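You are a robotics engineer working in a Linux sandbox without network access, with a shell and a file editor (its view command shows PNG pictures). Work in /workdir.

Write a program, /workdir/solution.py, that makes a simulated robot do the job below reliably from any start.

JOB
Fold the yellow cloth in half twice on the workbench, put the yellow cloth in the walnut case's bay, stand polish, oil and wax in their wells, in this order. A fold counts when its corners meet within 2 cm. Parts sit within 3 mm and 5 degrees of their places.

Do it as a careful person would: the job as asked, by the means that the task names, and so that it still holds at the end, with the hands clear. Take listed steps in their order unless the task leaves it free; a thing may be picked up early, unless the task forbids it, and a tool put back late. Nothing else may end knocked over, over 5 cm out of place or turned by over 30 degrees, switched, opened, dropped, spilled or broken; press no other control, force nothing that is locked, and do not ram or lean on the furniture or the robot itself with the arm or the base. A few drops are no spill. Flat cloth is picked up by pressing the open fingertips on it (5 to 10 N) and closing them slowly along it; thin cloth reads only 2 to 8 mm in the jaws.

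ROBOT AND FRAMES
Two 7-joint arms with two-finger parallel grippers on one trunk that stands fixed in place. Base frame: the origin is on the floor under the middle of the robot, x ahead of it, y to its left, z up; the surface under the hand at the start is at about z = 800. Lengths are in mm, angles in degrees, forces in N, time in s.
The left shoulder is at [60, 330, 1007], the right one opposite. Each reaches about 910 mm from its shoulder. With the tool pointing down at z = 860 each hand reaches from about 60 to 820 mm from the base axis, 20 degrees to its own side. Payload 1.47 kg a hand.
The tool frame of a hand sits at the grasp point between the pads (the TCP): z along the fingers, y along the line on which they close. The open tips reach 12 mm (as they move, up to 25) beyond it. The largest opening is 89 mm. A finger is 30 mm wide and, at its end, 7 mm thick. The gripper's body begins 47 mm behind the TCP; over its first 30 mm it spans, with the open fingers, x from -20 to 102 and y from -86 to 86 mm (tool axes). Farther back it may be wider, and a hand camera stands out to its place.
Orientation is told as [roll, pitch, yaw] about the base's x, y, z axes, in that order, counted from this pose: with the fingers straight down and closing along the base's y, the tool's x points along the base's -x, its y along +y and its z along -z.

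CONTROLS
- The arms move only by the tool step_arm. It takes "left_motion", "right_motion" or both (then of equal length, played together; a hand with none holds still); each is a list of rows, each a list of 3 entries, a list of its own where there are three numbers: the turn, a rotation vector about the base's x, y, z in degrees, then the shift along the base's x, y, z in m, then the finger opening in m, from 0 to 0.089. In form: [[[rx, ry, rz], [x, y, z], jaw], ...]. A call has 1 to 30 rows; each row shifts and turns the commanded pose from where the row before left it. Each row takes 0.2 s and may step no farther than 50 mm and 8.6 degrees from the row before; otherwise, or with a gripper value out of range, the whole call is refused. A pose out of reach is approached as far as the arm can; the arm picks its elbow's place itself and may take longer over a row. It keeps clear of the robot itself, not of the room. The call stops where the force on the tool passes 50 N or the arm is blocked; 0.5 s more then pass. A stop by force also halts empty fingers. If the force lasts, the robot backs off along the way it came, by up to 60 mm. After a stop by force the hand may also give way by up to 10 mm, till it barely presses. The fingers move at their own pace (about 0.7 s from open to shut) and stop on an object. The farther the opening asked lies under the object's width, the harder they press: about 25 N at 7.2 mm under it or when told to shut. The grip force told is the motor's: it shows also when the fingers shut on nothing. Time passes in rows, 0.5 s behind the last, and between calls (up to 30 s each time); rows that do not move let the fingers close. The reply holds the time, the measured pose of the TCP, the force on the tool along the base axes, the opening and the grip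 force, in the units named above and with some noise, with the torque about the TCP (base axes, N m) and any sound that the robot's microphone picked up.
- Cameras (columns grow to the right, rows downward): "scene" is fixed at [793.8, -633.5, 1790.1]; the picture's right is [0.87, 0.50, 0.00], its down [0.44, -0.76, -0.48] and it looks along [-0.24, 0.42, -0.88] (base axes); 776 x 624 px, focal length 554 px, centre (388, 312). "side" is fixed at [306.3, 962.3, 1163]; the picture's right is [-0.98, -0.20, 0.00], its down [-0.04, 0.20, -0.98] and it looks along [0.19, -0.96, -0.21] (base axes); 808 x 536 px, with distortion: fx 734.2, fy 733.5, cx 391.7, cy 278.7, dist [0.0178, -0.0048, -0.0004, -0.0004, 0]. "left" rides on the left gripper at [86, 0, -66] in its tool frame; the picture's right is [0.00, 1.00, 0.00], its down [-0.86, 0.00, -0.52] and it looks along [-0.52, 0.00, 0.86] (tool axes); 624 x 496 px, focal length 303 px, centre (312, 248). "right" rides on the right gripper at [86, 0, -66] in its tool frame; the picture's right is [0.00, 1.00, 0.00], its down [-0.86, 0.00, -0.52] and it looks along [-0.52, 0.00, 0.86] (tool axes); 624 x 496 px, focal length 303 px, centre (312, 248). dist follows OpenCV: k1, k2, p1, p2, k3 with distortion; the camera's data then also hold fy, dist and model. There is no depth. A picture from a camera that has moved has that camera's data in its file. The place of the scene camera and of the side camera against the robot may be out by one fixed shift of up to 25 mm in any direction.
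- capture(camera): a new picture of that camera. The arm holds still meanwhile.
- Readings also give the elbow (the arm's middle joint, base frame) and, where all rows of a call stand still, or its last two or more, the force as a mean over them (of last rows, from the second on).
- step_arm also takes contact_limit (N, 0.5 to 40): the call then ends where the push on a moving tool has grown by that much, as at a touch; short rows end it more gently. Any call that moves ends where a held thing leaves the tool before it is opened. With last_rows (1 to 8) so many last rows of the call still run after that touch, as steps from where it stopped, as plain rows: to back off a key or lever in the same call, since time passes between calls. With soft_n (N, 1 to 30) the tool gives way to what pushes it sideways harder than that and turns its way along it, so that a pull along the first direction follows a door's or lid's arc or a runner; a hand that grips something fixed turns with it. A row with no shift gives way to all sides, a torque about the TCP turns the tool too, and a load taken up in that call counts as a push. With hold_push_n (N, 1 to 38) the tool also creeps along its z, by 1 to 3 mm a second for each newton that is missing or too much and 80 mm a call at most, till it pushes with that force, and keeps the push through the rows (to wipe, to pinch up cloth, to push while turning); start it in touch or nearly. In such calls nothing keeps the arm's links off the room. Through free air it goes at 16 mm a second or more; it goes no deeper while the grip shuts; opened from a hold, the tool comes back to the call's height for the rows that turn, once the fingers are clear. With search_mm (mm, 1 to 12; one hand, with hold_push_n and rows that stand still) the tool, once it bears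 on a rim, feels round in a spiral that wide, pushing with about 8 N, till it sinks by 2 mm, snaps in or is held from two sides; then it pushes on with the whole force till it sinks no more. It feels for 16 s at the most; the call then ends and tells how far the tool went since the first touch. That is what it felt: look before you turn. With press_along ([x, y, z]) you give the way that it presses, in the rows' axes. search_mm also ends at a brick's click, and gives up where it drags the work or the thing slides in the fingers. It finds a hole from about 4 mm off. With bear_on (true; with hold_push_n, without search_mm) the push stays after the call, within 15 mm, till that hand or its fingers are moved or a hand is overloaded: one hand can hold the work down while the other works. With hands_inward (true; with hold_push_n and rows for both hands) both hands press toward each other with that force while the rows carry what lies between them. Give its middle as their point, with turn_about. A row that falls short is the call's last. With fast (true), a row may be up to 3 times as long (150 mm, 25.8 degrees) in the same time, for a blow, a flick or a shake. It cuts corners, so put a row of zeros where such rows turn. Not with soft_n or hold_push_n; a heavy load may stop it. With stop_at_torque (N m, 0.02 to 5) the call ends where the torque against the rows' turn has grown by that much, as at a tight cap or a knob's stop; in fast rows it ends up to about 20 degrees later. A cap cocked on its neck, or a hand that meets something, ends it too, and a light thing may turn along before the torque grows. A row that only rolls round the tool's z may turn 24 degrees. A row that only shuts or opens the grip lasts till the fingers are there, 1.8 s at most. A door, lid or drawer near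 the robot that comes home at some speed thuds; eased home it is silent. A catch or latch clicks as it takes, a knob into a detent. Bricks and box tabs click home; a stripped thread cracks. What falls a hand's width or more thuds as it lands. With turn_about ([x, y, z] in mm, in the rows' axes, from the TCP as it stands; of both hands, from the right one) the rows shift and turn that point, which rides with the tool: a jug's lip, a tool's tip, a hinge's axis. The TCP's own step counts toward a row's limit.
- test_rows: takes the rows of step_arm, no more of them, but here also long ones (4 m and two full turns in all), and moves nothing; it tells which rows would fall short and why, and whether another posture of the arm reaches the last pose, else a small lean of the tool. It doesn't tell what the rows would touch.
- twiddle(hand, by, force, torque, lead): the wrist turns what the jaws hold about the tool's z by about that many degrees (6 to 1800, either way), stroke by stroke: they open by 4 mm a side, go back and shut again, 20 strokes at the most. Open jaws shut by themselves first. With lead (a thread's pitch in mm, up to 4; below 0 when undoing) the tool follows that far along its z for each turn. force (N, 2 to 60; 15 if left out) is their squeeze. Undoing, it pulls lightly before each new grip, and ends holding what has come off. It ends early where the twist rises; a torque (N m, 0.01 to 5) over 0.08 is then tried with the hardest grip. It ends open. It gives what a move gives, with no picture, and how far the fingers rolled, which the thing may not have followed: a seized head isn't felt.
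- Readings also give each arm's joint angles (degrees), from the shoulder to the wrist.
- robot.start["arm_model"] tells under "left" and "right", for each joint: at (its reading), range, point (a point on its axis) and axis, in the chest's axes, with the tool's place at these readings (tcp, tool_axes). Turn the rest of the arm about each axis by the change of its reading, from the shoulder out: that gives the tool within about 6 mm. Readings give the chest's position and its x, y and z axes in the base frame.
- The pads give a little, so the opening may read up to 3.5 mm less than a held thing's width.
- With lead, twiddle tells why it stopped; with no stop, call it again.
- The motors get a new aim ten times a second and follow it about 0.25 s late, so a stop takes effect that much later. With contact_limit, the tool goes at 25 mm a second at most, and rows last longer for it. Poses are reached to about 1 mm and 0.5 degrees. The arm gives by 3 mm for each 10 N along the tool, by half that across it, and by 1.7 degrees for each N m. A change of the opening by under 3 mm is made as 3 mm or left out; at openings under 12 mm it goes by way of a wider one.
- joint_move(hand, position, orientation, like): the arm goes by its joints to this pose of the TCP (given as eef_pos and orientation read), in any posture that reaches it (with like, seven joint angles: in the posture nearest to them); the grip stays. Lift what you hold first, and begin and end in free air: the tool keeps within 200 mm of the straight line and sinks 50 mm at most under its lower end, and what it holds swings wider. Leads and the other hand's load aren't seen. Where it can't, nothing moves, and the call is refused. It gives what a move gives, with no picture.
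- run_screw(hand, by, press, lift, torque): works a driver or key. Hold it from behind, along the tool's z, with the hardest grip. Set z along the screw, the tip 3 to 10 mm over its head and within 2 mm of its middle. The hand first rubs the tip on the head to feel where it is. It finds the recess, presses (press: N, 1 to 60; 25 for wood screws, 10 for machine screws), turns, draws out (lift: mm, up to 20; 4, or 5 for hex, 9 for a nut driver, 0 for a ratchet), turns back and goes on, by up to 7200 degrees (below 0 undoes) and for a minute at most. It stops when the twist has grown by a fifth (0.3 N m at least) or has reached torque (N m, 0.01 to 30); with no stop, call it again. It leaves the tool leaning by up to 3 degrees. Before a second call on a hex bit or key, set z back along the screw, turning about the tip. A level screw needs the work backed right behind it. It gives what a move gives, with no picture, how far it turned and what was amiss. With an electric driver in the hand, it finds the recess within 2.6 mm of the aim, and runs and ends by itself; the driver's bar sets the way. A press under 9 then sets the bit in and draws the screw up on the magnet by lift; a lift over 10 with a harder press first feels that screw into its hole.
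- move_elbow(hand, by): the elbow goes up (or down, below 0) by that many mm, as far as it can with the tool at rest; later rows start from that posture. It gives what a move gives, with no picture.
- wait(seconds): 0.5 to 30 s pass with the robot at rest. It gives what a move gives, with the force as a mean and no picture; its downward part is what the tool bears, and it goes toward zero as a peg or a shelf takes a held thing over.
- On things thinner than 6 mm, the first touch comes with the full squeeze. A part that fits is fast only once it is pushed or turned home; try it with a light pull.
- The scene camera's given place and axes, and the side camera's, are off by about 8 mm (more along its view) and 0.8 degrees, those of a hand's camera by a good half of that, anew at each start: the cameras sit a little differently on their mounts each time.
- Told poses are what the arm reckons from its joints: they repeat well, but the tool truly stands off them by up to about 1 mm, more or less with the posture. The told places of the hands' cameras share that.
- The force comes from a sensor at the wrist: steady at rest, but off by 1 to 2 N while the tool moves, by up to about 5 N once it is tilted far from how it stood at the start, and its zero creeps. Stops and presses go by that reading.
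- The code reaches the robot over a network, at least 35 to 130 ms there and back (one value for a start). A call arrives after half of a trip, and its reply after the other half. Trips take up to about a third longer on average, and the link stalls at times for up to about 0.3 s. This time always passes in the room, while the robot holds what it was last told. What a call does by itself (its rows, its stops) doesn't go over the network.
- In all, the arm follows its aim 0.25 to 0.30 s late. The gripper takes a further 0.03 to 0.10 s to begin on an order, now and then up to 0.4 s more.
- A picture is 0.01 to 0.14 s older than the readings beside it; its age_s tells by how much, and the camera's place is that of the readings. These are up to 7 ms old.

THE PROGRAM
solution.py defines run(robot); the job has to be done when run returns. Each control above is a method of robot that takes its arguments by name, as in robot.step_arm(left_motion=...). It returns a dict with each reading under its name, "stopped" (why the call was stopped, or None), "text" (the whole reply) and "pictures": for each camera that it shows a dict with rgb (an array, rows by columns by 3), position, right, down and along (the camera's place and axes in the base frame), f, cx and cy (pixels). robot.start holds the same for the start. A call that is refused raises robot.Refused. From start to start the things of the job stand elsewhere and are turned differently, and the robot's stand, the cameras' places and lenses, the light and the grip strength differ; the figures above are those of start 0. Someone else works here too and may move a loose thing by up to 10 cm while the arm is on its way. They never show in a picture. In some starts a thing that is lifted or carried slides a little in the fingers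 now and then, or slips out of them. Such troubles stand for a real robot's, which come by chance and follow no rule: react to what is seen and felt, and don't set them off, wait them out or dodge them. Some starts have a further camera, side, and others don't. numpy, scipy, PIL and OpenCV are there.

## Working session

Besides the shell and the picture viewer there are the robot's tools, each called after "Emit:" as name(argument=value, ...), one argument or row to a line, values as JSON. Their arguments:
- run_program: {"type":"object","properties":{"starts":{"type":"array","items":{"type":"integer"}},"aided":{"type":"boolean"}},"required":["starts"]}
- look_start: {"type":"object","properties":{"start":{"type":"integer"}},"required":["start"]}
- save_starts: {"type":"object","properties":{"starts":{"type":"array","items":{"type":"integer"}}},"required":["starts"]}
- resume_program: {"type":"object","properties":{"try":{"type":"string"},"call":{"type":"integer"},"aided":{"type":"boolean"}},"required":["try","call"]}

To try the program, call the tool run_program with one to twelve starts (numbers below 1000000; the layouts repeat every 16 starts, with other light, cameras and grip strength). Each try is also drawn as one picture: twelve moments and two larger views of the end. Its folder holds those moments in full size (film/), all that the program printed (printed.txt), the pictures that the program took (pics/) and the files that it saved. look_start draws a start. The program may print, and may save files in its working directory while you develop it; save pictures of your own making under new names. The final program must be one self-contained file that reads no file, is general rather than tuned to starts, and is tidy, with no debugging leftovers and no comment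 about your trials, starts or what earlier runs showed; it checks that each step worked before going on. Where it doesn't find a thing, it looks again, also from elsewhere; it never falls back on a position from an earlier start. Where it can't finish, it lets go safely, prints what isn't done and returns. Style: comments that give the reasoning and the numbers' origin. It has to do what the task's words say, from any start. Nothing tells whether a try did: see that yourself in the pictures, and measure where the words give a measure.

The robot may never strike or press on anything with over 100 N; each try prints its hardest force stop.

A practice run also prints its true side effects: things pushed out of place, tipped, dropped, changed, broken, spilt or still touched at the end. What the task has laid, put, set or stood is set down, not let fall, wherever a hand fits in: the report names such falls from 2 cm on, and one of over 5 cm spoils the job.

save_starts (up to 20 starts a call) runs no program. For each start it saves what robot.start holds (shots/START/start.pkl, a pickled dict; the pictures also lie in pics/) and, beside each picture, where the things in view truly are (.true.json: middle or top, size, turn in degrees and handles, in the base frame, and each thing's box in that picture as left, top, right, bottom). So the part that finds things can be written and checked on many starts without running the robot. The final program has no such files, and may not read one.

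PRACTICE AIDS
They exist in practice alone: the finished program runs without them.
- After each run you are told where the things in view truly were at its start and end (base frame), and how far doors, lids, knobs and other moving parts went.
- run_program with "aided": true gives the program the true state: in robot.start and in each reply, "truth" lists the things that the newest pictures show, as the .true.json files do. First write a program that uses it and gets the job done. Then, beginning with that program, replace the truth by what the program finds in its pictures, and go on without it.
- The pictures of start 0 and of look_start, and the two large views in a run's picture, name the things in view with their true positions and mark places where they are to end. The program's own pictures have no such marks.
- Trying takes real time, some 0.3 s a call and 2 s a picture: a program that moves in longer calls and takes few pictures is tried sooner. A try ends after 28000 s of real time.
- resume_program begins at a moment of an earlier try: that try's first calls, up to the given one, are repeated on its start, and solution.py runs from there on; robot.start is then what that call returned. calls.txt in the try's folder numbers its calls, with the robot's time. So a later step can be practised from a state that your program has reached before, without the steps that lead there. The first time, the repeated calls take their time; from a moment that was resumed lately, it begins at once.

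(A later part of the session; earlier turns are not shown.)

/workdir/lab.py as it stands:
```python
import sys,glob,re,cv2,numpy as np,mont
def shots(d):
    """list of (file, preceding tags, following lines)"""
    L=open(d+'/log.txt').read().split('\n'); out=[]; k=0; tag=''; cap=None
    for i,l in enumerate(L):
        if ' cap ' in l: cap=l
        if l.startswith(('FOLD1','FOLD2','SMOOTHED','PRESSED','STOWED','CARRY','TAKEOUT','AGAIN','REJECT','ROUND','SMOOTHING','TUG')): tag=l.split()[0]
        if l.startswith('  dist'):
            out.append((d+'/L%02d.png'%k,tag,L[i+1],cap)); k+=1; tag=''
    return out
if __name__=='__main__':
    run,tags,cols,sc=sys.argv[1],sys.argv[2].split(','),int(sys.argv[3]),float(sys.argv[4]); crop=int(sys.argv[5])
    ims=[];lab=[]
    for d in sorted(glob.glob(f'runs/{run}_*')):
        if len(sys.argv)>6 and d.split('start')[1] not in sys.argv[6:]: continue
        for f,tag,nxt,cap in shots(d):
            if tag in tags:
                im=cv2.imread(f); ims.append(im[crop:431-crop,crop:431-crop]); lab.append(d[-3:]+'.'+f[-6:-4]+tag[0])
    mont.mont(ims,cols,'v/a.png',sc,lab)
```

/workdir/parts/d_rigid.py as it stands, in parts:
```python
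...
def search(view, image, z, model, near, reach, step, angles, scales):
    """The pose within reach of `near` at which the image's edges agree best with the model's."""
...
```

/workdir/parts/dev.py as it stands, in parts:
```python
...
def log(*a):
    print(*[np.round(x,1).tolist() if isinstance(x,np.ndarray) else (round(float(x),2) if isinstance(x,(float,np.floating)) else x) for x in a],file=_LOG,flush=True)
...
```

```bash
cd /workdir; cat > an9.py <<'E'
import sys,glob,re,ast,numpy as np
# per fold: truth before M1, after M1, after M2, after stow
def corners(l):
    m=re.search(r'cap \w+ (\[\[.*?\]\]) ([\d.]+) ([\d.]+)',l); return (np.array(ast.literal_eval(m.group(1)),float),float(m.group(3))) if m else None
for d in sorted(glob.glob(f'runs/{sys.argv[1]}_start*')):
    L=open(d+'/log.txt').read().split('\n'); out=[]; t=0; tag=None; C=None
    for l in L:
        m=re.match(r'#\d+ t=([\d.]+)',l)
        if m:
            t=float(m.group(1))
            if 'force' in l and 'passed' in l: out.append('!F')
            continue
        c=corners(l)
        if c: C,top=c; continue
        if l=='M1': out.append('\n   t%d'%t)
        elif l.startswith('seen1'):
            D=np.linalg.norm(C[:,None]-C,axis=2); o=np.argsort(C[:,1]); a,b=C[o[0]]-C[o[1]],C[o[3]]-C[o[2]]
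            out.append('S1 '+re.sub(r'[, ]+',' ',l[6:])+' g(%d,%d)(%d,%d)'%(a[0],a[1],b[0],b[1]))
        elif l.startswith('M2'): out.append('\n      M2 '+l.split("'")[3])
        elif l.startswith(('SHUT','UP')): out.append(l.split(' ')[0][0]+re.sub(r'[, ]+',' ',l[l.index('['):]).replace('[','').replace(']','').replace(') (','|').replace('(','').replace(')',''))
        elif l.startswith('seen2'):
            D=np.linalg.norm(C[:,None]-C,axis=2); out.append('S2 '+re.sub(r'[, ]+',' ',l[6:])+' G%d top%d'%(D.max(),top-800))
        elif l in('REJECT','TAKEBACK','TAKEOUT','DONE'): out.append(l[:5])
        elif l in('CARRY','STOWED'): out.append(('\n        ' if l=='CARRY' else '')+l)
    print(d[-3:],' '.join(out))
E
python3 an9.py 049; grep -h "passed\|50 N" runs/049_start176/log.txt | cut -c1-250
```

```text
172 
   t287 S1 [289 146 306 141] [3 1 3 9] [3 0 8 19] 0 g(18,-17)(3,20) REJEC 
   t472 S1 [295 132 311 154] [5 1 2 24] [6 0 5 31] 2 g(41,-33)(4,20) REJEC
173 
   t305 S1 [294 144 305 145] [1 9 2 0] [0 4 15 4] 0 g(-5,-23)(19,14) REJEC
174 
   t299 S1 [288 143 296 144] [3 0 1 1] [1 0 4 6] 0 g(3,-6)(0,4) 
      M2 25,30,12,0 S0.0 17|2.9 19 S1.7 3|2.9 19 U0.5 0|2.9 19 TAKEB
175 
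   t178 S1 [289 146 293 142] [3 1 3 0] [0 2 8 5] 0 g(0,-4)(3,4) 
      M2 25,34,12,0 S2.1 26|2.8 27 S5.2 5|2.8 26 U2.1 26|2.8 27 S2 [141 146 170 185] [2 37 22 13] [0 5 0 37] -5 G92 top23 REJEC 
   t394 S1 [288 131 294 138] [6 1 2 0] [0 0 6 6] 1 g(-1,-12)(-3,2) 
      M2 25,34,12,0 S2.4 27|2.1 9 S2.8 26|2.1 9 U2.8 26|2.1 8 S2 [137 161 148 138] [6 1 1 4] [10 5 6 1] -11 G48 top30 REJEC 
        CARRY STOWED S2 [148 162 163 141] [1 10 0 3] [10 7 14 3] -3 G40 top38 REJEC TAKEO
176 
   t173 S1 [289 146 295 146] [2 0 2 1] [0 0 7 5] 0 g(0,-5)(0,5) 
      M2 25,34,18,0 !F !F S5.5 1|4.8 2 U1.9 27|2.4 28 S2 [144 150 149 147] [1 0 1 0] [1 2 5 3] 0 G19 top21 
        CARRY STOWED S2 [147 148 157 144] [3 7 1 2] [6 7 13 5] -18 G28 top42 REJEC TAKEO
177 
   t469 S1 [293 142 303 147] [1 0 3 1] [2 1 14 6] 0 g(1,-9)(10,15) REJEC
178 
   t138 S1 [286 140 304 144] [4 1 1 1] [0 0 9 5] 0 g(0,-11)(6,11) 
      M2 14,34,12,1 S0.0 12|1.9 7 S1.9 4|1.9 6 U1.9 4|1.9 7 S2 [141 192 222 236] [32 31 26 29] [1 24 32 74] -11 G168 top27 REJEC 
   t457 S1 [289 146 297 145] [2 0 1 0] [8 1 4 6] 0 g(2,-8)(-5,3) 
      M2 25,34,12,0 S1.9 27|2.3 28 S2.3 4|2.3 28 U2.3 4|2.3 28 S2 [153 157 209 179] [29 45 26 9] [4 8 6 28] -6 G179 top28 REJEC
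179 
   t198 S1 [289 143 297 146] [3 0 1 0] [1 1 3 5] 0 g(1,-4)(-3,1) 
      M2 25,30,18,0 S4.0 4|4.3 4 U1.9 27|4.0 3 S2 [147 160 149 150] [1 1 1 2] [3 3 12 2] 1 G25 top17 REJEC 
        CARRY STOWED S2 [142 164 159 139] [2 0 0 1] [7 2 16 2] 0 G21 top28 REJEC TAKEO
180 
   t256 S1 [289 147 290 139] [6 2 2 2] [7 0 6 4] 0 g(1,-1)(1,1) 
      M2 14,34,18,1 S4.0 9|3.6 10 S4.0 6|3.1 9 U4.3 7|3.1 8 S2 [144 148 146 145] [1 0 1 0] [1 3 0 10] 0 G11 top20 
        CARRY STOWED S2 [146 150 142 145] [3 0 2 2] [6 6 0 7] 0 G7 top37 DONE
181 
   t278 S1 [287 144 294 145] [3 1 3 0] [1 2 6 4] 0 g(-2,-2)(4,8) 
      M2 14,34,12,0 S1.9 27|2.6 27 S2.6 4|2.6 28 U2.6 4|2.6 27 S2 [143 143 192 189] [40 41 27 43] [0 9 0 49] -4 G89 top24 REJEC
182 
   t137 S1 [291 142 294 144] [2 1 1 1] [0 0 4 4] 0 g(0,-4)(-3,2) 
      M2 25,30,18,1 S7.2 3|2.4 23 S1.9 23|2.4 23 U1.9 22|2.4 22 S2 [139 157 166 166] [39 40 23 37] [0 6 11 24] -5 G89 top28 REJEC 
        CARRY STOWED S2 [150 185 160 155] [5 39 33 19] [9 12 40 12] -13 G88 top38 REJEC TAKEO 
   t414 S1 [293 146 294 143] [2 1 1 0] [0 0 3 4] -2 g(0,-3)(-1,3) 
      M2 25,34,12,1 S2.4 5|3.2 5 S2.4 4|2.9 5 U2.4 3|2.9 5 S2 [141 145 194 206] [34 40 39 27] [1 12 1 61] -8 G126 top35 REJEC
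183 
   t109 S1 [290 143 291 144] [3 0 1 0] [1 0 4 4] 0 g(2,0)(1,5) 
      M2 25,34,12,0 S2.8 10|2.8 27 U2.8 10|2.8 28 S2 [145 144 145 148] [0 2 0 0] [2 5 1 3] 0 G12 top16 
        CARRY STOWED S2 [139 154 156 143] [8 1 2 2] [10 8 6 10] -7 G22 top38 TAKEO
#89 t=209.2(9s) l[268.4, -4.3, 828.9] [0, 25, 180] F[-0.5, -0.6, -0.2] w34.1 g0| r[396.8, 1.7, 828.8] [0, -14, 180] F[-0.2, 0.5, 0.7] w33.6 g0| stopped in row 7 (left hand): the force on the tool passed its limit at 50 N (the readings stops so far: 1
#90 t=210.2(7s) l[269.7, -4.8, 829.2] [0, 25, 180] F[-0.1, -0.5, 0.9] w5.5 g1| r[397.2, 1.7, 828.9] [0, -14, 179] F[-0.3, 0.1, 0.0] w4.8 g2| stopped in row 2 (left hand): the force on the tool passed its limit at 50 N (the readings stops so far: 2, t
#91 t=211.7(11s) l[269.2, -5.7, 880.4] [0, 25, 180] F[0.0, -0.6, -1.0] w1.9 g28| r[397.7, 1.7, 880.2] [0, -15, 180] F[-0.4, 0.3, -0.7] w2.4 g28|  stops so far: 2, the hardest at 50 N
#93 t=216.2(29s) l[170.2, 63.0, 984.7] [0, 25, 86] F[0.8, -0.6, 1.2] w1.9 g28| r[170.5, -63.4, 984.5] [0, -15, 87] F[1.2, 0.2, -0.2] w2.4 g28|  stops so far: 2, the hardest at 50 N
#94 t=220.6(45s) l[393.9, 62.6, 836.9] [0, 25, 87] F[0.3, -0.3, 1.9] w1.9 g28| r[396.0, -63.8, 836.6] [0, -15, 87] F[0.7, 0.0, 0.4] w2.9 g28|  stops so far: 2, the hardest at 50 N
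#95 t=223.4(13s) l[394.2, 62.7, 911.4] [0, 25, 87] F[0.3, -0.5, 1.7] w36.0 g0| r[395.4, -63.9, 912.0] [0, -15, 87] F[1.0, 0.1, -0.4] w35.5 g0|  stops so far: 2, the hardest at 50 N
#96 t=226.5(5s) l[329.8, 329.9, 1080.6] [0, 0, 87] F[0.0, 0.0, 0.4] w36.0 g0| r[273.2, 0.0, 1036.9] [0, 17, -180] F[0.8, 0.1, 0.4] w88.3 g0|  stops so far: 2, the hardest at 50 N
#98 t=228.5(2s) l[330.2, 329.4, 1080.2] [0, 0, 87] F[-0.2, -0.3, 0.2] w36.0 g0|  stops so far: 2, the hardest at 50 N
#99 t=231.2(3s) l[329.9, 199.5, 1080.4] [0, 0, 87] F[-0.2, 0.1, 0.2] w36.0 g0| r[494.8, -384.7, 1094.0] [0, 17, -180] F[0.5, 0.5, 0.8] w88.3 g0|  stops so far: 2, the hardest at 50 N
#101 t=234.7(7s) l[329.6, 271.8, 1079.7] [0, 0, 87] F[-0.2, -0.2, 0.2] w36.0 g0| r[402.0, -63.8, 834.6] [-3, 0, -134] F[0.2, 0.2, 0.0] w48.0 g0|  stops so far: 2, the hardest at 50 N
#102 t=237.2(12s) r[403.8, -63.7, 823.9] [-3, 0, -134] F[-3.0, -4.2, 15.0] w49.7 g4|  stops so far: 2, the hardest at 50 N
#103 t=244.2(43s) r[389.3, -46.9, 826.5] [-3, 0, -134] F[0.9, -3.3, 14.7] w4.3 g8|  stops so far: 2, the hardest at 50 N
#104 t=245.5(7s) r[385.3, -48.5, 849.9] [-3, 0, -134] F[0.0, 0.3, -0.3] w4.3 g8|  stops so far: 2, the hardest at 50 N
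#105 t=251.2(50s) r[600.9, -318.2, 863.4] [0, 0, -137] F[0.2, 0.2, 0.2] w4.3 g7|  stops so far: 2, the hardest at 50 N
#106 t=252.6(15s) r[601.1, -319.3, 844.9] [0, 0, -137] F[0.3, 0.4, 0.6] w4.3 g8|  stops so far: 2, the hardest at 50 N
#107 t=255.8(15s) r[635.0, -355.0, 901.6] [0, 0, -137] F[0.2, 0.3, 0.0] w22.3 g0|  stops so far: 2, the hardest at 50 N
#108 t=257.9(3s) l[329.8, 198.9, 1080.3] [0, 0, 87] F[-0.2, -0.2, 0.1] w36.0 g0| r[492.5, -385.9, 1095.6] [0, 17, -180] F[0.6, -0.2, 0.5] w88.8 g0|  stops so far: 2, the hardest at 50 N
#110 t=260.4(3s) l[329.8, 199.3, 1080.3] [0, 0, 87] F[-0.2, -0.1, 0.3] w36.0 g0| r[496.0, -276.5, 1052.3] [0, 17, -180] F[0.6, -0.1, 0.5] w88.8 g0|  stops so far: 2, the hardest at 50 N
#112 t=261.9(2s) l[329.9, 199.8, 1080.2] [0, 0, 87] F[-0.2, -0.1, 0.3] w36.0 g0| r[512.4, -257.0, 1123.1] [0, 17, -180] F[0.5, -0.1, 0.6] w88.8 g0|  stops so far: 2, the hardest at 50 N
#114 t=264.9(4s) l[329.3, 271.0, 1079.9] [0, 0, 87] F[-0.2, -0.2, 0.1] w36.0 g0| r[572.6, -259.0, 889.8] [0, 0, -180] F[0.0, -0.1, 0.0] w60.5 g0|  stops so far: 2, the hardest at 50 N
#115 t=268.6(11s) r[573.2, -259.2, 835.8] [0, 0, -180] F[-0.4, -0.1, 1.3] w60.5 g0|  stops so far: 2, the hardest at 50 N
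#116 t=270.4(10s) r[573.5, -259.0, 835.3] [0, 0, -180] F[-1.2, -0.2, 5.7] w60.7 g1|  stops so far: 2, the hardest at 50 N
#117 t=277.1(45s) r[574.6, -258.3, 838.8] [0, 0, -180] F[0.2, 0.8, 6.2] w2.9 g13|  stops so far: 2, the hardest at 50 N
#118 t=278.1(7s) r[573.1, -258.2, 855.1] [0, 0, -180] F[0.4, 0.1, 0.0] w2.9 g13|  stops so far: 2, the hardest at 50 N
#119 t=282.7(28s) r[341.9, -107.5, 1149.8] [0, 0, -180] F[0.1, 0.0, -0.3] w2.9 g13|  stops so far: 2, the hardest at 50 N
#120 t=287.9(33s) r[340.9, 171.8, 832.5] [0, 0, -180] F[0.0, 0.4, 1.2] w2.9 g12|  stops so far: 2, the hardest at 50 N
#121 t=289.4(7s) r[341.2, 171.9, 860.7] [0, 0, -180] F[0.1, 0.2, 0.2] w35.5 g0|  stops so far: 2, the hardest at 50 N
#122 t=290.8(2s) l[329.0, 285.5, 1080.0] [0, 0, 87] F[-0.1, -0.2, 0.4] w36.0 g0| r[340.3, 171.4, 861.6] [0, 0, -180] F[0.2, 0.1, -0.2] w43.7 g0|  stops so far: 2, the hardest at 50 N
#123 t=292.2(2s) l[329.8, 297.8, 1079.7] [0, 0, 87] F[0.0, -0.2, 0.5] w36.0 g0| r[340.4, 171.4, 861.6] [0, 0, -180] F[0.2, 0.1, -0.3] w88.8 g0|  stops so far: 2, the hardest at 50 N
#124 t=293.2(1s) l[329.9, 309.1, 1080.0] [0, 0, 87] F[0.0, -0.3, 0.4] w36.0 g0| r[340.4, 168.9, 866.4] [0, 0, -180] F[0.1, 0.1, -0.1] w88.8 g0|  stops so far: 2, the hardest at 50 N
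#125 t=295.8(3s) l[329.6, 371.9, 1080.5] [0, 0, 87] F[0.0, -0.1, 0.2] w36.0 g0| r[317.0, 42.5, 1123.9] [0, 17, -180] F[0.5, -0.1, 0.4] w88.8 g0|  stops so far: 2, the hardest at 50 N
#127 t=297.4(2s) l[328.9, 427.8, 1080.3] [0, 0, 87] F[-0.1, -0.4, 0.2] w36.0 g0| r[279.4, 98.7, 1194.4] [0, 17, 180] F[0.5, 0.0, 0.3] w88.8 g0|  stops so far: 2, the hardest at 50 N
#129 t=300.0(3s) l[285.8, 142.6, 885.8] [0, -1, 134] F[0.3, 2.7, -4.8] w36.0 g0| r[395.4, 29.6, 891.3] [0, -1, 133] F[-0.3, -2.4, 5.0] w35.3 g0|  stops so far: 2, the hardest at 50 N
#130 t=300.9(2s) l[288.0, 141.4, 888.1] [0, -1, 134] F[0.0, 3.8, -8.2] w36.0 g0| r[396.7, 29.3, 893.8] [-1, -1, 134] F[0.1, -3.9, 8.5] w35.3 g0|  stops so far: 2, the hardest at 50 N
#131 t=301.8(1s) l[287.9, 141.4, 887.8] [0, 0, 134] F[0.9, 3.7, -8.7] w36.0 g0| r[396.3, 29.5, 893.8] [-1, -1, 134] F[-0.7, -3.8, 8.9] w35.3 g0|  stops so far: 2, the hardest at 50 N
#132 t=302.6(1s) l[287.9, 141.4, 887.8] [0, -1, 134] F[0.9, 3.9, -8.8] w36.0 g0| r[396.3, 29.5, 893.8] [-1, -1, 134] F[-0.7, -3.9, 8.9] w35.3 g0|  stops so far: 2, the hardest at 50 N
#133 t=304.9(3s) l[332.6, 431.8, 1084.4] [0, 1, 134] F[-0.2, 0.0, 0.5] w36.0 g0| r[282.0, 103.7, 1194.7] [0, 17, -180] F[0.8, 0.1, 0.6] w88.3 g0|  stops so far: 2, the hardest at 50 N
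#134 t=305.9(1s) l[329.7, 433.1, 1079.7] [0, 0, 134] F[-0.2, -0.1, 0.4] w36.0 g0| r[282.4, 103.5, 1194.4] [0, 17, 180] F[0.4, -0.1, 0.3] w88.8 g0|  stops so far: 2, the hardest at 50 N
#136 t=308.5(4s) l[298.1, 154.1, 884.2] [3, -2, 138] F[15.4, 16.7, -8.7] w36.0 g0| r[387.2, 46.6, 891.6] [-2, -1, 136] F[-15.0, -17.0, 9.2] w35.5 g0|  stops so far: 2, the hardest at 50 N
#137 t=309.4(1s) l[297.7, 153.6, 884.0] [4, -2, 138] F[14.7, 16.4, -8.4] w36.0 g0| r[387.4, 47.1, 891.4] [-3, -1, 136] F[-14.5, -16.3, 8.8] w35.5 g0|  stops so far: 2, the hardest at 50 N
#138 t=310.2(1s) l[297.7, 153.6, 884.0] [4, -2, 138] F[14.7, 16.4, -8.3] w36.0 g0| r[387.4, 47.1, 891.4] [-3, -1, 136] F[-14.4, -16.5, 8.8] w35.5 g0|  stops so far: 2, the hardest at 50 N
#139 t=311.1(1s) l[297.7, 153.6, 884.0] [4, -2, 138] F[14.6, 16.4, -8.2] w36.0 g0| r[387.4, 47.1, 891.4] [-3, -1, 136] F[-14.3, -16.3, 8.7] w35.5 g0|  stops so far: 2, the hardest at 50 N
#140 t=313.5(3s) l[329.5, 431.6, 1080.1] [0, 0, 134] F[-0.2, -0.3, 0.4] w36.0 g0| r[275.5, 102.0, 1194.8] [0, 17, 180] F[0.5, -0.2, 0.4] w88.8 g0|  stops so far: 2, the hardest at 50 N
#142 t=318.2(6s) l[381.1, 153.5, 890.0] [0, 0, 135] F[-0.2, -0.2, 0.6] w44.9 g0| r[329.4, -450.7, 1079.7] [0, 0, -180] F[0.1, -0.1, -0.1] w88.8 g0|  stops so far: 2, the hardest at 50 N
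#143 t=320.0(7s) l[381.3, 153.8, 836.2] [0, 0, 135] F[-0.1, -0.3, 0.7] w34.3 g0|  stops so far: 2, the hardest at 50 N
#144 t=321.8(10s) l[381.5, 153.6, 828.7] [0, 0, 135] F[-0.3, 0.0, 3.4] w43.9 g1|  stops so far: 2, the hardest at 50 N
#145 t=328.7(38s) l[382.8, 153.7, 830.4] [0, 0, 134] F[0.6, 0.5, 6.1] w6.0 g8|  stops so far: 2, the hardest at 50 N
#146 t=329.5(6s) l[380.8, 154.0, 847.5] [0, 0, 134] F[-0.2, 0.0, 0.1] w4.8 g4|  stops so far: 2, the hardest at 50 N
#147 t=331.5(8s) r[329.9, -450.3, 1079.2] [0, 0, -180] F[0.2, -0.1, -0.1] w88.8 g0|  stops so far: 2, the hardest at 50 N
#148 t=335.3(19s) l[337.1, -189.7, 1225.7] [11, 9, 171] F[0.2, -0.6, 0.6] w4.3 g4|  stops so far: 2, the hardest at 50 N
#149 t=340.9(25s) l[412.3, 233.9, 834.7] [0, 0, 170] F[-0.2, -0.1, 1.9] w4.8 g5|  stops so far: 2, the hardest at 50 N
#150 t=342.6(6s) l[411.9, 233.5, 908.8] [0, 0, 170] F[0.1, -0.3, 0.0] w35.5 g0|  stops so far: 2, the hardest at 50 N
#151 t=345.6(3s) l[330.4, 372.2, 1081.6] [0, 0, 170] F[0.1, -0.2, 0.1] w35.5 g0| r[315.9, 42.3, 1194.8] [0, 17, -180] F[0.5, -0.1, 0.5] w88.8 g0|  stops so far: 2, the hardest at 50 N
#153 t=349.3(3s) l[333.2, 174.5, 890.5] [0, 0, 159] F[0.0, 0.0, 0.4] w44.9 g0| r[329.5, -450.2, 1079.7] [0, 0, -180] F[0.2, 0.1, 0.0] w88.8 g0|  stops so far: 2, the hardest at 50 N
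#154 t=350.4(2s) l[333.6, 174.3, 837.2] [0, 0, 159] F[-0.2, -0.2, 0.6] w44.9 g0|  stops so far: 2, the hardest at 50 N
#155 t=352.9(9s) l[334.4, 174.0, 826.8] [0, 0, 159] F[-0.5, 1.0, 7.1] w42.0 g1|  stops so far: 2, the hardest at 50 N
#156 t=359.4(32s) l[334.0, 173.5, 827.7] [0, 0, 159] F[-0.5, -0.2, 5.9] w2.4 g7|  stops so far: 2, the hardest at 50 N
#157 t=360.3(7s) l[332.7, 174.5, 844.3] [0, 0, 159] F[-0.1, -0.2, 0.1] w2.4 g6|  stops so far: 2, the hardest at 50 N
#158 t=364.1(21s) l[340.0, -188.6, 1226.6] [12, 9, 171] F[0.2, -1.4, 0.0] w2.4 g6|  stops so far: 2, the hardest at 50 N
#159 t=369.6(30s) l[414.4, 234.7, 834.7] [0, 0, 170] F[0.0, -0.4, 0.5] w2.4 g6|  stops so far: 2, the hardest at 50 N
#160 t=371.3(8s) l[414.0, 234.2, 909.8] [0, 0, 170] F[-0.3, -0.2, 0.2] w35.5 g0|  stops so far: 2, the hardest at 50 N
#161 t=374.3(4s) l[330.7, 371.2, 1081.2] [0, 0, 170] F[-0.1, -0.2, 0.4] w35.5 g0| r[315.7, 42.0, 1194.5] [0, 17, 180] F[0.5, 0.1, 0.9] w88.8 g0|  stops so far: 2, the hardest at 50 N
#163 t=377.9(5s) l[399.8, 218.3, 891.2] [0, 0, -88] F[-0.3, -0.4, 0.3] w35.5 g0| r[404.9, -19.2, 890.3] [0, 0, 92] F[-0.3, 0.6, 0.2] w36.0 g0|  stops so far: 2, the hardest at 50 N
#164 t=379.0(2s) l[400.0, 219.3, 838.0] [0, 0, -88] F[0.2, -0.1, 0.9] w35.5 g0| r[405.7, -20.5, 835.3] [0, 0, 92] F[0.1, -0.1, 0.1] w35.5 g0|  stops so far: 2, the hardest at 50 N
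#165 t=380.9(8s) l[400.9, 219.1, 826.2] [0, 0, -88] F[0.2, 0.0, 5.9] w35.5 g1| r[406.6, -19.7, 826.3] [0, 0, 92] F[-1.1, -1.2, 7.7] w36.0 g1|  stops so far: 2, the hardest at 50 N
#166 t=387.1(35s) l[401.2, 219.1, 827.2] [0, 0, -88] F[0.5, 0.3, 5.5] w1.9 g28| r[406.1, -19.2, 826.5] [0, 0, 92] F[-0.4, -0.2, 5.0] w2.4 g12|  stops so far: 2, the hardest at 50 N
#167 t=388.0(5s) l[399.7, 219.9, 843.8] [0, 0, -88] F[-0.2, -0.3, 0.3] w1.9 g28| r[405.5, -19.8, 843.2] [0, 0, 92] F[-0.1, -0.1, 0.0] w2.4 g12|  stops so far: 2, the hardest at 50 N
#168 t=392.0(19s) l[625.7, 161.7, 1146.2] [3, -1, -90] F[0.2, 0.1, 0.0] w1.9 g28| r[625.1, -78.7, 1146.1] [-7, -3, 90] F[0.6, 0.4, 0.2] w2.4 g12|  stops so far: 2, the hardest at 50 N
#169 t=394.5(11s) l[625.9, 195.3, 1145.8] [1, 0, -90] F[0.0, -2.5, 0.2] w1.9 g28| r[623.6, -112.1, 1145.7] [-5, -2, 90] F[0.2, 2.8, -0.2] w2.4 g12| stopped in row 5 (right hand): the force on the tool changed by as much as was asked; the  stops so fa
#170 t=395.5(4s) l[626.6, 192.3, 1145.8] [1, 0, -90] F[-0.1, -1.5, 0.1] w1.9 g28| r[624.6, -108.7, 1146.1] [-6, -2, 90] F[0.4, 1.6, 0.1] w2.4 g12|  stops so far: 2, the hardest at 50 N
#171 t=400.2(25s) l[296.3, 192.2, 849.0] [0, 0, -90] F[0.1, -1.5, 0.2] w1.9 g28| r[294.7, -108.6, 849.4] [0, 0, 90] F[-0.1, 1.8, -0.1] w2.4 g12|  stops so far: 2, the hardest at 50 N
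#172 t=401.6(8s) l[308.4, 192.3, 833.4] [0, 0, -90] F[-0.3, -1.7, 0.9] w1.9 g27| r[306.9, -108.4, 834.1] [0, 0, 90] F[0.0, 1.5, -0.1] w2.4 g12|  stops so far: 2, the hardest at 50 N
#173 t=403.3(7s) l[308.2, 191.6, 830.2] [0, 0, -90] F[0.0, -1.3, 1.7] w1.9 g28| r[306.7, -108.1, 829.0] [0, 0, 90] F[0.0, 1.1, 1.5] w2.4 g12|  stops so far: 2, the hardest at 50 N
#174 t=405.6(11s) l[264.6, 191.9, 826.0] [0, 0, -90] F[1.0, -0.1, 3.1] w40.3 g1| r[263.0, -108.5, 824.3] [0, 0, 90] F[0.5, 0.7, 1.8] w39.6 g0|  stops so far: 2, the hardest at 50 N
#175 t=407.0(6s) l[263.7, 192.6, 901.8] [0, 0, -90] F[0.0, -0.1, 0.0] w40.1 g0| r[262.4, -108.8, 901.9] [0, 0, 90] F[-0.1, 0.1, 0.0] w39.6 g0|  stops so far: 2, the hardest at 50 N
#176 t=408.4(2s) l[263.7, 192.7, 901.4] [0, 0, -90] F[0.0, 0.1, 0.2] w40.1 g0|  stops so far: 2, the hardest at 50 N
#177 t=409.9(2s) r[262.7, -108.9, 901.1] [0, 0, 90] F[0.0, 0.0, -0.1] w39.6 g0|  stops so far: 2, the hardest at 50 N
#178 t=413.1(3s) l[331.0, 371.5, 1080.1] [0, 0, -90] F[0.0, -0.4, 0.2] w40.1 g0| r[317.9, 42.3, 1194.6] [0, 17, 180] F[0.3, 0.1, 0.5] w88.8 g0|  stops so far: 2, the hardest at 50 N
#180 t=415.5(3s) l[287.6, 220.2, 890.2] [0, 0, -54] F[0.2, -0.1, 0.4] w37.2 g0| r[411.9, 50.0, 890.4] [0, 0, 126] F[-0.3, 0.2, 0.6] w36.0 g0|  stops so far: 2, the hardest at 50 N
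#181 t=416.6(2s) l[288.0, 219.2, 835.8] [0, 0, -54] F[-0.1, -0.2, 0.7] w37.2 g0| r[412.6, 49.7, 835.8] [0, 0, 126] F[0.0, 0.2, 0.1] w36.0 g0|  stops so far: 2, the hardest at 50 N
#182 t=418.5(7s) l[288.9, 219.1, 826.0] [0, 0, -54] F[-1.2, 0.1, 8.8] w35.3 g0| r[413.1, 49.8, 825.7] [0, 0, 126] F[-0.6, -1.1, 6.8] w36.5 g1|  stops so far: 2, the hardest at 50 N
#183 t=424.9(31s) l[288.9, 218.8, 826.3] [0, 0, -55] F[-2.0, -0.5, 9.2] w2.4 g6| r[413.5, 50.2, 826.0] [0, 0, 126] F[0.4, 0.3, 6.2] w1.9 g9|  stops so far: 2, the hardest at 50 N
#184 t=425.8(7s) l[287.4, 220.0, 842.9] [0, 0, -55] F[0.6, -1.0, 0.1] w2.4 g6| r[411.9, 48.6, 842.2] [0, 0, 126] F[-0.6, 1.0, -0.3] w1.9 g9|  stops so far: 2, the hardest at 50 N
#185 t=429.8(22s) l[170.3, 147.3, 1145.6] [0, 0, -90] F[0.4, 0.0, 0.2] w2.4 g6| r[171.1, -63.6, 1144.8] [0, 0, 90] F[0.3, 0.6, -0.2] w1.9 g10|  stops so far: 2, the hardest at 50 N
#186 t=431.0(6s) l[169.9, 150.7, 1145.7] [0, 0, -90] F[0.3, 0.0, 0.1] w2.4 g6| r[170.9, -66.3, 1145.4] [0, 0, 90] F[0.2, 0.4, -0.2] w1.9 g10| stopped in row 2 (right hand): the force on the tool changed by as much as was asked; the  stops so far: 2, 
#187 t=431.9(4s) l[170.1, 147.1, 1145.7] [0, 0, -90] F[-0.1, 0.0, 0.2] w2.4 g6| r[171.1, -62.6, 1145.5] [0, 0, 90] F[-0.1, 0.2, -0.2] w1.9 g10|  stops so far: 2, the hardest at 50 N
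#188 t=436.9(28s) l[510.6, 147.0, 848.6] [0, 0, -90] F[-0.1, -0.3, 0.3] w2.4 g5| r[511.5, -62.2, 848.6] [0, 0, 90] F[-0.2, 0.1, -0.2] w1.9 g10|  stops so far: 2, the hardest at 50 N
#189 t=438.2(7s) l[498.4, 146.9, 833.9] [0, 0, -90] F[0.5, -0.2, 2.3] w2.4 g6| r[499.3, -62.1, 833.2] [0, 0, 90] F[0.1, 0.0, 0.0] w1.9 g10|  stops so far: 2, the hardest at 50 N
#190 t=439.9(11s) l[498.6, 146.5, 833.2] [0, 0, -90] F[0.2, -0.1, 3.5] w2.4 g6| r[499.5, -61.6, 830.1] [0, 0, 90] F[0.1, 0.3, 3.3] w1.9 g10|  stops so far: 2, the hardest at 50 N
#191 t=442.1(15s) l[541.7, 146.6, 829.6] [0, 0, -90] F[-1.0, 0.2, 3.5] w40.1 g0| r[543.0, -61.7, 829.2] [0, 0, 90] F[-1.2, -0.2, 3.8] w40.1 g0|  stops so far: 2, the hardest at 50 N
#192 t=443.3(6s) l[541.9, 147.4, 901.1] [0, 0, -90] F[0.0, 0.0, 0.3] w40.1 g0| r[543.2, -62.4, 900.7] [0, 0, 90] F[0.0, 0.1, 0.4] w40.1 g0|  stops so far: 2, the hardest at 50 N
#193 t=446.2(5s) l[329.4, 372.7, 1080.8] [0, 0, -90] F[0.6, 0.1, -0.3] w40.1 g0| r[317.7, 41.9, 1194.2] [0, 17, -180] F[1.1, -0.1, 0.2] w88.8 g0|  stops so far: 2, the hardest at 50 N
#195 t=450.3(5s) l[308.2, -60.0, 891.2] [0, 0, 179] F[-0.1, -0.2, 0.1] w36.7 g0| r[548.9, -63.6, 890.3] [0, 0, 179] F[0.0, -0.1, -0.1] w36.0 g0|  stops so far: 2, the hardest at 50 N
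#196 t=452.3(4s) l[307.6, -61.1, 835.5] [0, 0, 179] F[0.0, -0.1, 0.2] w36.7 g0| r[549.5, -64.2, 836.5] [0, 0, 179] F[-0.1, 0.1, 0.0] w36.0 g0|  stops so far: 2, the hardest at 50 N
#197 t=454.2(7s) l[308.1, -62.2, 825.5] [0, 0, 179] F[-0.6, 1.1, 8.2] w37.2 g0| r[550.4, -63.7, 829.7] [0, 0, 179] F[-1.0, -0.3, 6.2] w36.0 g0|  stops so far: 2, the hardest at 50 N
#198 t=464.8(57s) l[308.3, -62.5, 825.8] [0, 0, 179] F[0.0, 0.3, 6.1] w1.9 g28| r[551.3, -63.7, 829.7] [0, 0, 179] F[0.0, 0.4, 5.9] w2.4 g4|  stops so far: 2, the hardest at 50 N
#199 t=465.8(7s) l[307.8, -61.1, 842.9] [0, 0, 179] F[0.1, -0.1, 0.1] w1.9 g28| r[549.1, -64.4, 845.1] [0, 0, 179] F[0.2, 0.3, -0.1] w2.4 g4|  stops so far: 2, the hardest at 50 N
#200 t=470.7(32s) l[625.4, 161.4, 1145.1] [-3, 1, 91] F[0.0, -0.3, -0.1] w1.9 g28| r[625.6, -78.1, 1144.9] [-7, -3, 91] F[0.6, -0.1, 0.0] w2.4 g4|  stops so far: 2, the hardest at 50 N
#201 t=472.1(7s) l[623.9, 167.7, 1145.2] [-2, 1, 90] F[-0.1, -0.4, 0.1] w1.9 g28| r[624.8, -85.0, 1144.3] [-7, -3, 91] F[0.6, 0.4, 0.0] w2.4 g4| stopped in row 2 (left hand): the force on the tool changed by as much as was asked; the c stops so far: 
#202 t=472.9(4s) l[624.7, 163.4, 1146.1] [-2, 0, 91] F[-0.1, -0.4, 0.0] w1.9 g28| r[625.7, -81.3, 1145.1] [-7, -3, 91] F[0.2, -0.2, 0.2] w2.4 g3|  stops so far: 2, the hardest at 50 N
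#203 t=477.6(22s) l[294.7, 163.4, 850.2] [0, 0, 91] F[0.4, 0.1, 0.0] w1.9 g28| r[296.0, -81.2, 849.0] [0, 0, 91] F[0.1, 0.0, 0.0] w2.4 g4|  stops so far: 2, the hardest at 50 N
#204 t=479.0(9s) l[308.1, 162.2, 836.2] [0, 0, 91] F[0.5, -0.5, 4.6] w1.9 g28| r[308.7, -80.8, 834.1] [0, 0, 90] F[0.7, 0.1, 1.0] w2.9 g5|  stops so far: 2, the hardest at 50 N
#205 t=480.7(8s) l[308.2, 162.8, 836.2] [0, 0, 91] F[0.4, -0.4, 4.2] w1.9 g28| r[307.7, -80.9, 828.3] [0, 0, 90] F[0.0, 0.2, 0.3] w2.4 g4|  stops so far: 2, the hardest at 50 N
#206 t=482.9(12s) l[263.1, 162.7, 829.8] [0, 0, 91] F[0.1, -0.2, 0.2] w40.1 g0| r[264.5, -80.5, 825.3] [0, 0, 90] F[1.2, 0.2, 3.2] w40.3 g1|  stops so far: 2, the hardest at 50 N
#207 t=484.2(4s) l[262.1, 163.8, 903.3] [0, 0, 91] F[-0.1, -0.5, 0.4] w40.1 g0| r[263.5, -81.0, 900.2] [0, 0, 90] F[-0.2, 0.1, -0.2] w40.1 g0|  stops so far: 2, the hardest at 50 N
#208 t=487.3(3s) l[331.1, 371.9, 1080.1] [0, 0, 90] F[-0.3, -0.4, 0.1] w40.1 g0| r[317.7, 42.5, 1196.1] [0, 17, 180] F[0.6, -0.2, 0.4] w88.8 g0|  stops so far: 2, the hardest at 50 N
```

```bash
cd /workdir && sed -i "s/extra=\[x\[:150\] for x in l\['text'\].split('\\\\n') if not x.startswith((/extra=[x[:150] for x in l['text'].split('\\\\n') if not x.startswith(('stops so far',/" parts/dev.py; grep -c "stops so far" parts/dev.py; python3 lab.py 049 FOLD2,STOWED 6 0.8 300 176 179 180 183 175 2>&1 | tail -2; for s in 176 179 180 183; do grep -A400 "^M1" runs/049_start$s/log.txt | grep -E "cap (right|left)|^(M2|UP|FOLD2|STOWED|TAKEOUT|PART)" | awk '/TAKEOUT|PART/{exit}1' | sed -E 's/#[0-9]+ cap (.)[a-z]*/\1/; s/[][,]//g' | cut -c1-70 | uniq | head -12; echo; done
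```

```text
1
>  - Expected Ptr<cv::UMat> for argument 'img'

r 264 -150 802 264 -145 801 267 150 801 267 145 810 0.5 812.0
M2 {'v_': '2534180'}
UP (1.9 27) (2.4 28)
l 270 -118 802 271 -114 801 261 108 801 259 100 808 0.39 870.0
FOLD2
r 263 71 804 260 59 801 264 63 801 278 67 801 0.27 821.0
r 524 -178 833 521 -178 830 531 -176 837 547 -174 842 0.26 842.0
STOWED
r 524 -178 833 521 -178 830 531 -176 837 547 -174 842 0.26 842.0

r 262 155 809 261 -137 805 262 -141 801 265 154 807 0.51 809.0
M2 {'v_': '2530180'}
UP (1.9 27) (4.0 3)
l 257 119 809 259 -102 804 266 -114 801 261 118 806 0.4 867.0
FOLD2
r 264 72 801 264 75 806 245 62 801 269 71 802 0.27 817.0
r 499 -109 812 501 -115 820 487 -126 817 501 -112 814 0.26 828.0
STOWED
r 499 -109 812 501 -115 820 487 -126 817 501 -112 814 0.26 828.0

r 319 -109 806 318 -108 805 316 187 801 317 188 801 0.49 815.0
M2 {'v_': '1434181'}
UP (4.3 7) (3.1 8)
l 311 -70 806 310 -69 805 306 146 801 305 145 801 0.37 874.0
FOLD2
r 315 104 808 315 105 807 316 104 802 324 106 801 0.27 820.0
r 546 28 819 545 31 820 546 30 813 548 31 813 0.25 837.0
STOWED
r 546 28 819 545 31 820 546 30 813 548 31 813 0.25 837.0

r 322 -151 801 319 142 801 318 137 802 320 -151 808 0.52 811.0
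M2 {'v_': '2534120'}
UP (2.8 10) (2.8 28)
l 321 -114 801 311 101 801 309 96 802 318 -114 805 0.39 871.0
FOLD2
r 321 69 801 321 68 801 332 72 801 322 70 808 0.26 816.0
r 555 -200 814 556 -189 813 564 -185 812 561 -207 816 0.27 838.0
STOWED
r 555 -200 814 556 -189 813 564 -185 812 561 -207 816 0.27 838.0
```

View /workdir/v/a.png

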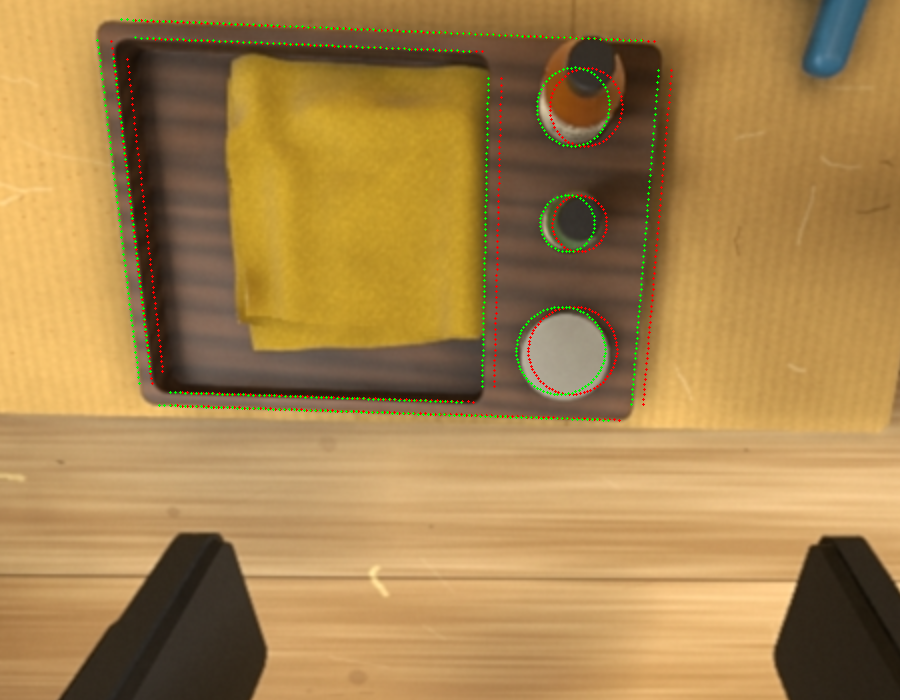

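```bash
cd /workdir && cat lab.py; sed -i "s/('stops so far',/('stops so far',' stops so far',/" parts/dev.py
```

```text
import sys,glob,re,cv2,numpy as np,mont
def shots(d):
    """list of (file, preceding tags, following lines)"""
    L=open(d+'/log.txt').read().split('\n'); out=[]; k=0; tag=''; cap=None
    for i,l in enumerate(L):
        if ' cap ' in l: cap=l
        if l.startswith(('FOLD1','FOLD2','SMOOTHED','PRESSED','STOWED','CARRY','TAKEOUT','AGAIN','REJECT','ROUND','SMOOTHING','TUG')): tag=l.split()[0]
        if l.startswith('  dist'):
            out.append((d+'/L%02d.png'%k,tag,L[i+1],cap)); k+=1; tag=''
    return out
if __name__=='__main__':
    run,tags,cols,sc=sys.argv[1],sys.argv[2].split(','),int(sys.argv[3]),float(sys.argv[4]); crop=int(sys.argv[5])
    ims=[];lab=[]
    for d in sorted(glob.glob(f'runs/{run}_*')):
        if len(sys.argv)>6 and d.split('start')[1] not in sys.argv[6:]: continue
        for f,tag,nxt,cap in shots(d):
            if tag in tags:
                im=cv2.imread(f); ims.append(im[crop:431-crop,crop:431-crop]); lab.append(d[-3:]+'.'+f[-6:-4]+tag[0])
    mont.mont(ims,cols,'v/a.png',sc,lab)
```

```bash
cd /workdir && python3 lab.py 049 FOLD2,STOWED 5 1.2 85 176 179 180 183 175
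```

```text
(no output)
```

View /workdir/v/a.png

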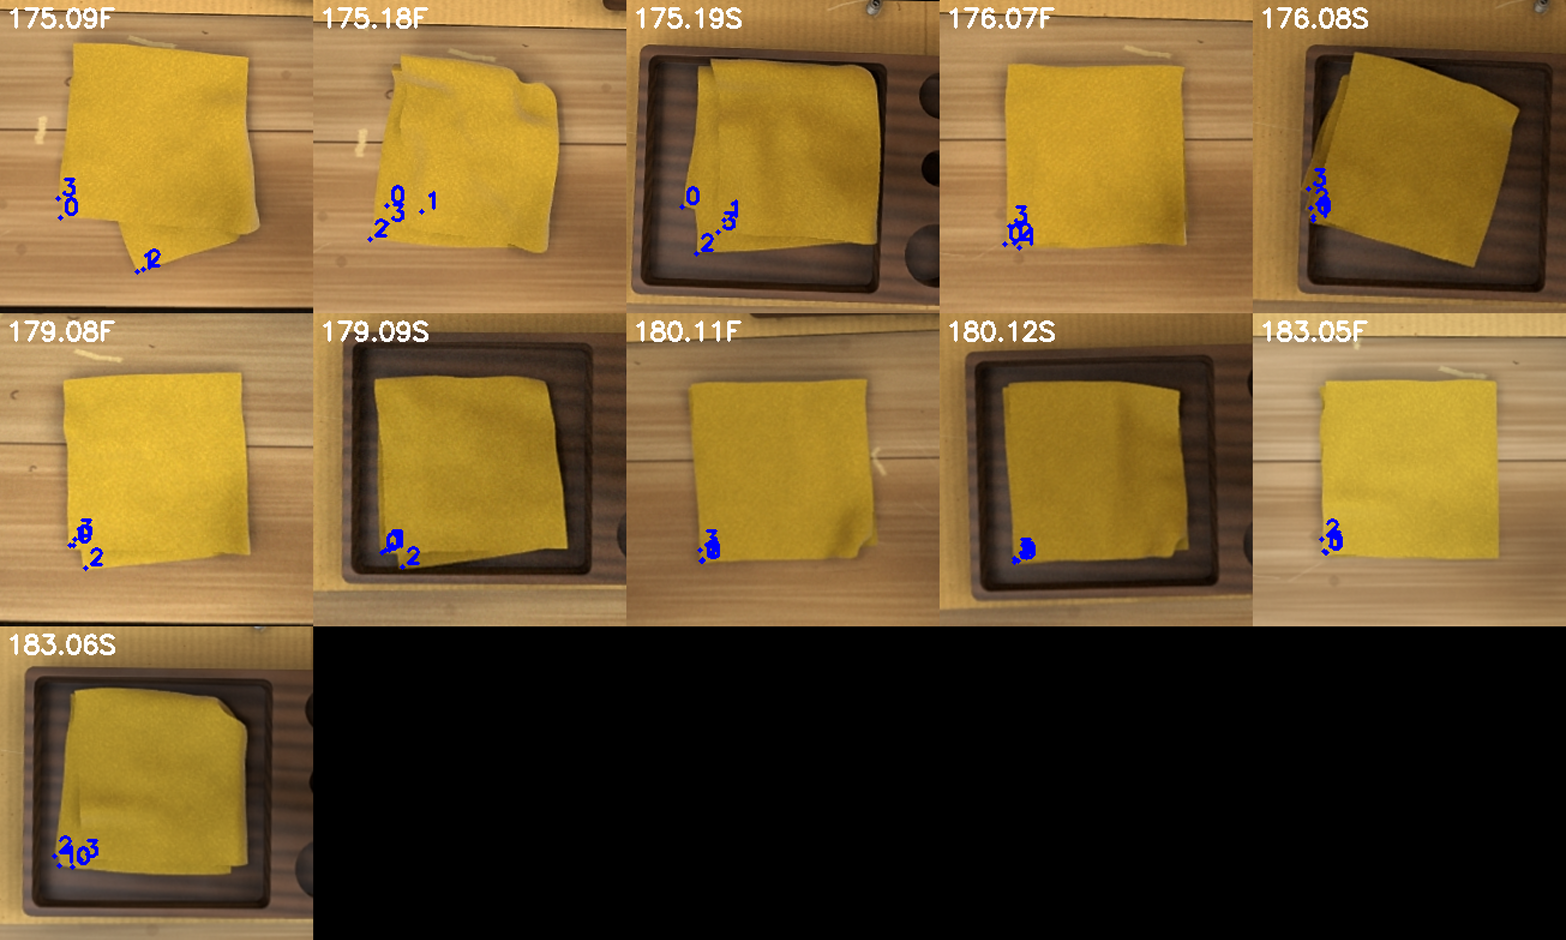

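```bash
cd /workdir && cat > an10.py <<'E'
import sys,glob,re,ast,numpy as np
for d in sorted(glob.glob(f'runs/{sys.argv[1]}_start*')):
    L=open(d+'/log.txt').read().split('\n'); out=[]; t=0
    for i,l in enumerate(L):
        m=re.match(r'#\d+ t=([\d.]+)',l)
        if m: t=float(m.group(1)); continue
        if l.startswith('flat?'):
            p=l.split(' ',2); sp,wo,bl=[ast.literal_eval(x) for x in re.findall(r'\[.*?\]',p[2])]; sh=float(p[1])
            out.append('%d'%(sh*100)+('(%d,%d,%d)'%(289-min(sp),max(wo),max(bl)) if sh>0.9 else ''))
        elif l.startswith('ROUND'): out.append('H' if 'True' in l else 'T')
        elif l.startswith('LAY'): out[-1]+='>' if l.endswith(' 1.0') else '<'
        elif l.startswith(('SMOOTHING','TUG','M1','M2','TAKEB','CARRY')): out.append({'SM':'s','TU':'tug','M1':'*M1@%d*'%t,'M2':'M2','TA':'tb','CA':'C'}[l[:2]])
    print(d[-3:],' '.join(out))
E
python3 an10.py 049
```

```text
172 16 36 T> 47 T< 41 T< 36 T 33 T< 61 T> 98(11,7,8) s 99(11,3,6) tug 99(13,2,6) *M1@287* 51 T> 56 T< 56 T> 73 T< 97(12,2,12) s 99(10,5,8) *M1@472* 52
173 18 35 T< 43 T> 70 T< 92(25,5,22) H< 89 H> 100(5,2,19) H> 102(0,3,21) H 95(20,3,21) s 102(-1,2,7) *M1@305* 52 T< 43 T> 48 T< 56 T> 98(8,3,15) s 99(7,2,15)
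174 18 37 T< 51 T< 37 T< 43 T> 79 T< 96(20,3,13) s 97(17,3,11) H> 101(4,3,6) s 101(6,4,5) *M1@299* M2 tb 14 18 26 T< 64 T> 93(27,12,13)
175 19 44 T 43 T 44 T< 47 T> 100(5,2,6) s 100(6,3,6) tug 100(5,2,6) *M1@178* M2 28 T 28 45 T> 56 T< 96(47,7,18) H> 103(-1,2,6) s 102(0,2,6) *M1@394* M2 C 39
176 17 48 T> 96(38,16,13) H< 94(43,9,11) H> 102(1,2,6) s 102(0,2,5) *M1@173* M2 C 21 T 21 T 21 23 41 T< 43 T> 78 T< 80
177 16 50 T 49 T> 44 T< 39 T> 43 T> 44 T< 97(9,7,24) H> 98(8,31,41) T< 96(5,21,34) H> 100(9,2,15) s 100(8,5,14) H< 88 H> 100(17,6,9) s 102(3,2,6) tug 102(1,2,5) *M1@469* 51
178 17 36 T> 54 T< 99(10,4,7) s 99(9,4,7) *M1@138* M2 36 T< 73 T> 94(27,11,17) H< 90 H> 101(1,4,24) H> 101(2,4,24) H> 101(1,13,24) H 100(13,2,23) s 103(2,2,3) *M1@457* M2 33
179 12 37 T< 67 T> 97(17,9,16) s 100(4,4,15) H< 94(45,7,4) H> 104(0,1,3) *M1@198* M2 C 24 T< 65 T 63 T> 82 H 79 T< 79 H> 90
180 18 41 T 38 T 41 T< 50 T> 63 T< 62 T> 99(5,3,11) s 99(6,2,8) tug 101(4,2,6) *M1@256* M2 C
181 17 43 T 41 T> 43 T 41 T 41 T 41 T> 55 T< 100(5,2,13) s 100(6,2,13) H> 101(3,3,9) s 101(3,4,7) *M1@278* M2 30 T 30 65 T< 70 T> 100(4,10,33) H> 100(6,13,29)
182 20 27 T> 56 T< 100(6,2,8) s 101(2,2,7) *M1@137* M2 C 24 T< 44 T> 99(13,12,8) s 99(13,11,7) H< 93(50,10,12) H> 102(1,2,5) *M1@414* M2 30
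183 20 T< 63 T> 100(7,2,8) s 100(7,2,7) *M1@109* M2 C 20 41 T 42 T> 57 T< 97(15,7,15) s 96(11,9,17) H< 86 H> 99(8,5,26) H< 92(64,71,11) T> 95(30,18,9)
```

```bash
cd /workdir && python3 - <<'E'
import glob,re
for d in sorted(glob.glob('runs/049_*')):
    L=open(d+'/log.txt').read().split('\n')
    for i,l in enumerate(L):
        if l.startswith('ROUND'):
            seg=[]
            for x in L[i+1:]:
                if ' cap ' in x or x.startswith('LAY'): break
                seg.append(x)
            if not x.startswith('LAY'):
                P=[re.findall(r'([lr])\[([-\d.]+), ([-\d.]+), ([-\d.]+)\] \[-?\d+, -?\d+, (-?\d+)\] F\[(.*?)\] w([\d.]+)',s) for s in seg if s.startswith('#')]
                P=[p for p in P if len(p)==2]; k=min(4,len(P)-1); p=P[k]
                print(d[-3:],l[6:],len(P),*['%s(%.0f,%.0f,%.0f)y%s F%s w%s'%(q[0],float(q[1]),float(q[2]),float(q[3]),q[4],max(abs(round(float(v))) for v in q[5].split(',')),q[6]) for q in p],'TB' if 'TAKEBACK' in seg else '')
E
```

```text
172 False 171 7 l(304,141,844)y172 F1 w2.0 r(517,111,844)y172 F0 w0.0 
173 True 94 7 l(538,271,846)y-86 F0 w0.0 r(558,32,845)y95 F0 w2.0 
175 False 27 7 l(504,218,846)y-153 F0 w0.0 r(316,121,843)y-153 F0 w0.0 
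175 False 86 7 l(449,285,845)y-93 F0 w2.1 r(438,100,842)y87 F0 w0.0 
175 False 129 6 l(326,318,1088)y125 F0 w36.0 r(266,-1,1195)y-180 F0 w88.9 
176 False 133 6 l(333,432,1084)y134 F0 w36.0 r(282,104,1195)y-180 F1 w88.3 
176 False 134 5 l(330,432,1080)y134 F0 w36.0 r(276,102,1195)y180 F0 w88.8 
177 False 93 7 l(421,290,842)y-87 F0 w1.6 r(434,21,841)y93 F1 w0.0 
178 True 178 7 l(322,255,842)y179 F0 w1.9 r(558,246,845)y178 F0 w0.0 
179 False 99 7 l(421,251,843)y-80 F0 w3.1 r(456,42,845)y100 F1 w0.0 
179 True 178 7 l(316,230,843)y179 F0 w1.9 r(542,225,849)y179 F1 w0.0 
180 False 54 7 l(479,482,844)y-126 F1 w1.6 r(349,300,840)y-126 F0 w0.0 
180 False 62 7 l(471,484,842)y-117 F0 w10.8 r(375,294,840)y-117 F1 w0.0 
181 False 88 7 l(494,199,844)y-92 F1 w1.3 r(486,-34,842)y88 F1 w0.3 
181 False 130 6 l(323,331,1083)y128 F0 w36.5 r(503,10,1197)y-180 F1 w89.0 
181 False 129 6 l(331,337,1086)y129 F1 w36.5 r(500,18,1192)y-180 F1 w89.0 
181 False 128 6 l(332,335,1087)y128 F0 w36.5 r(498,22,1190)y-179 F1 w89.0 
181 False 133 6 l(327,301,1088)y129 F1 w36.5 r(311,-16,1195)y180 F1 w89.0 
183 False 62 7 l(469,234,844)y-118 F0 w2.8 r(376,60,841)y-118 F0 w0.0 
```

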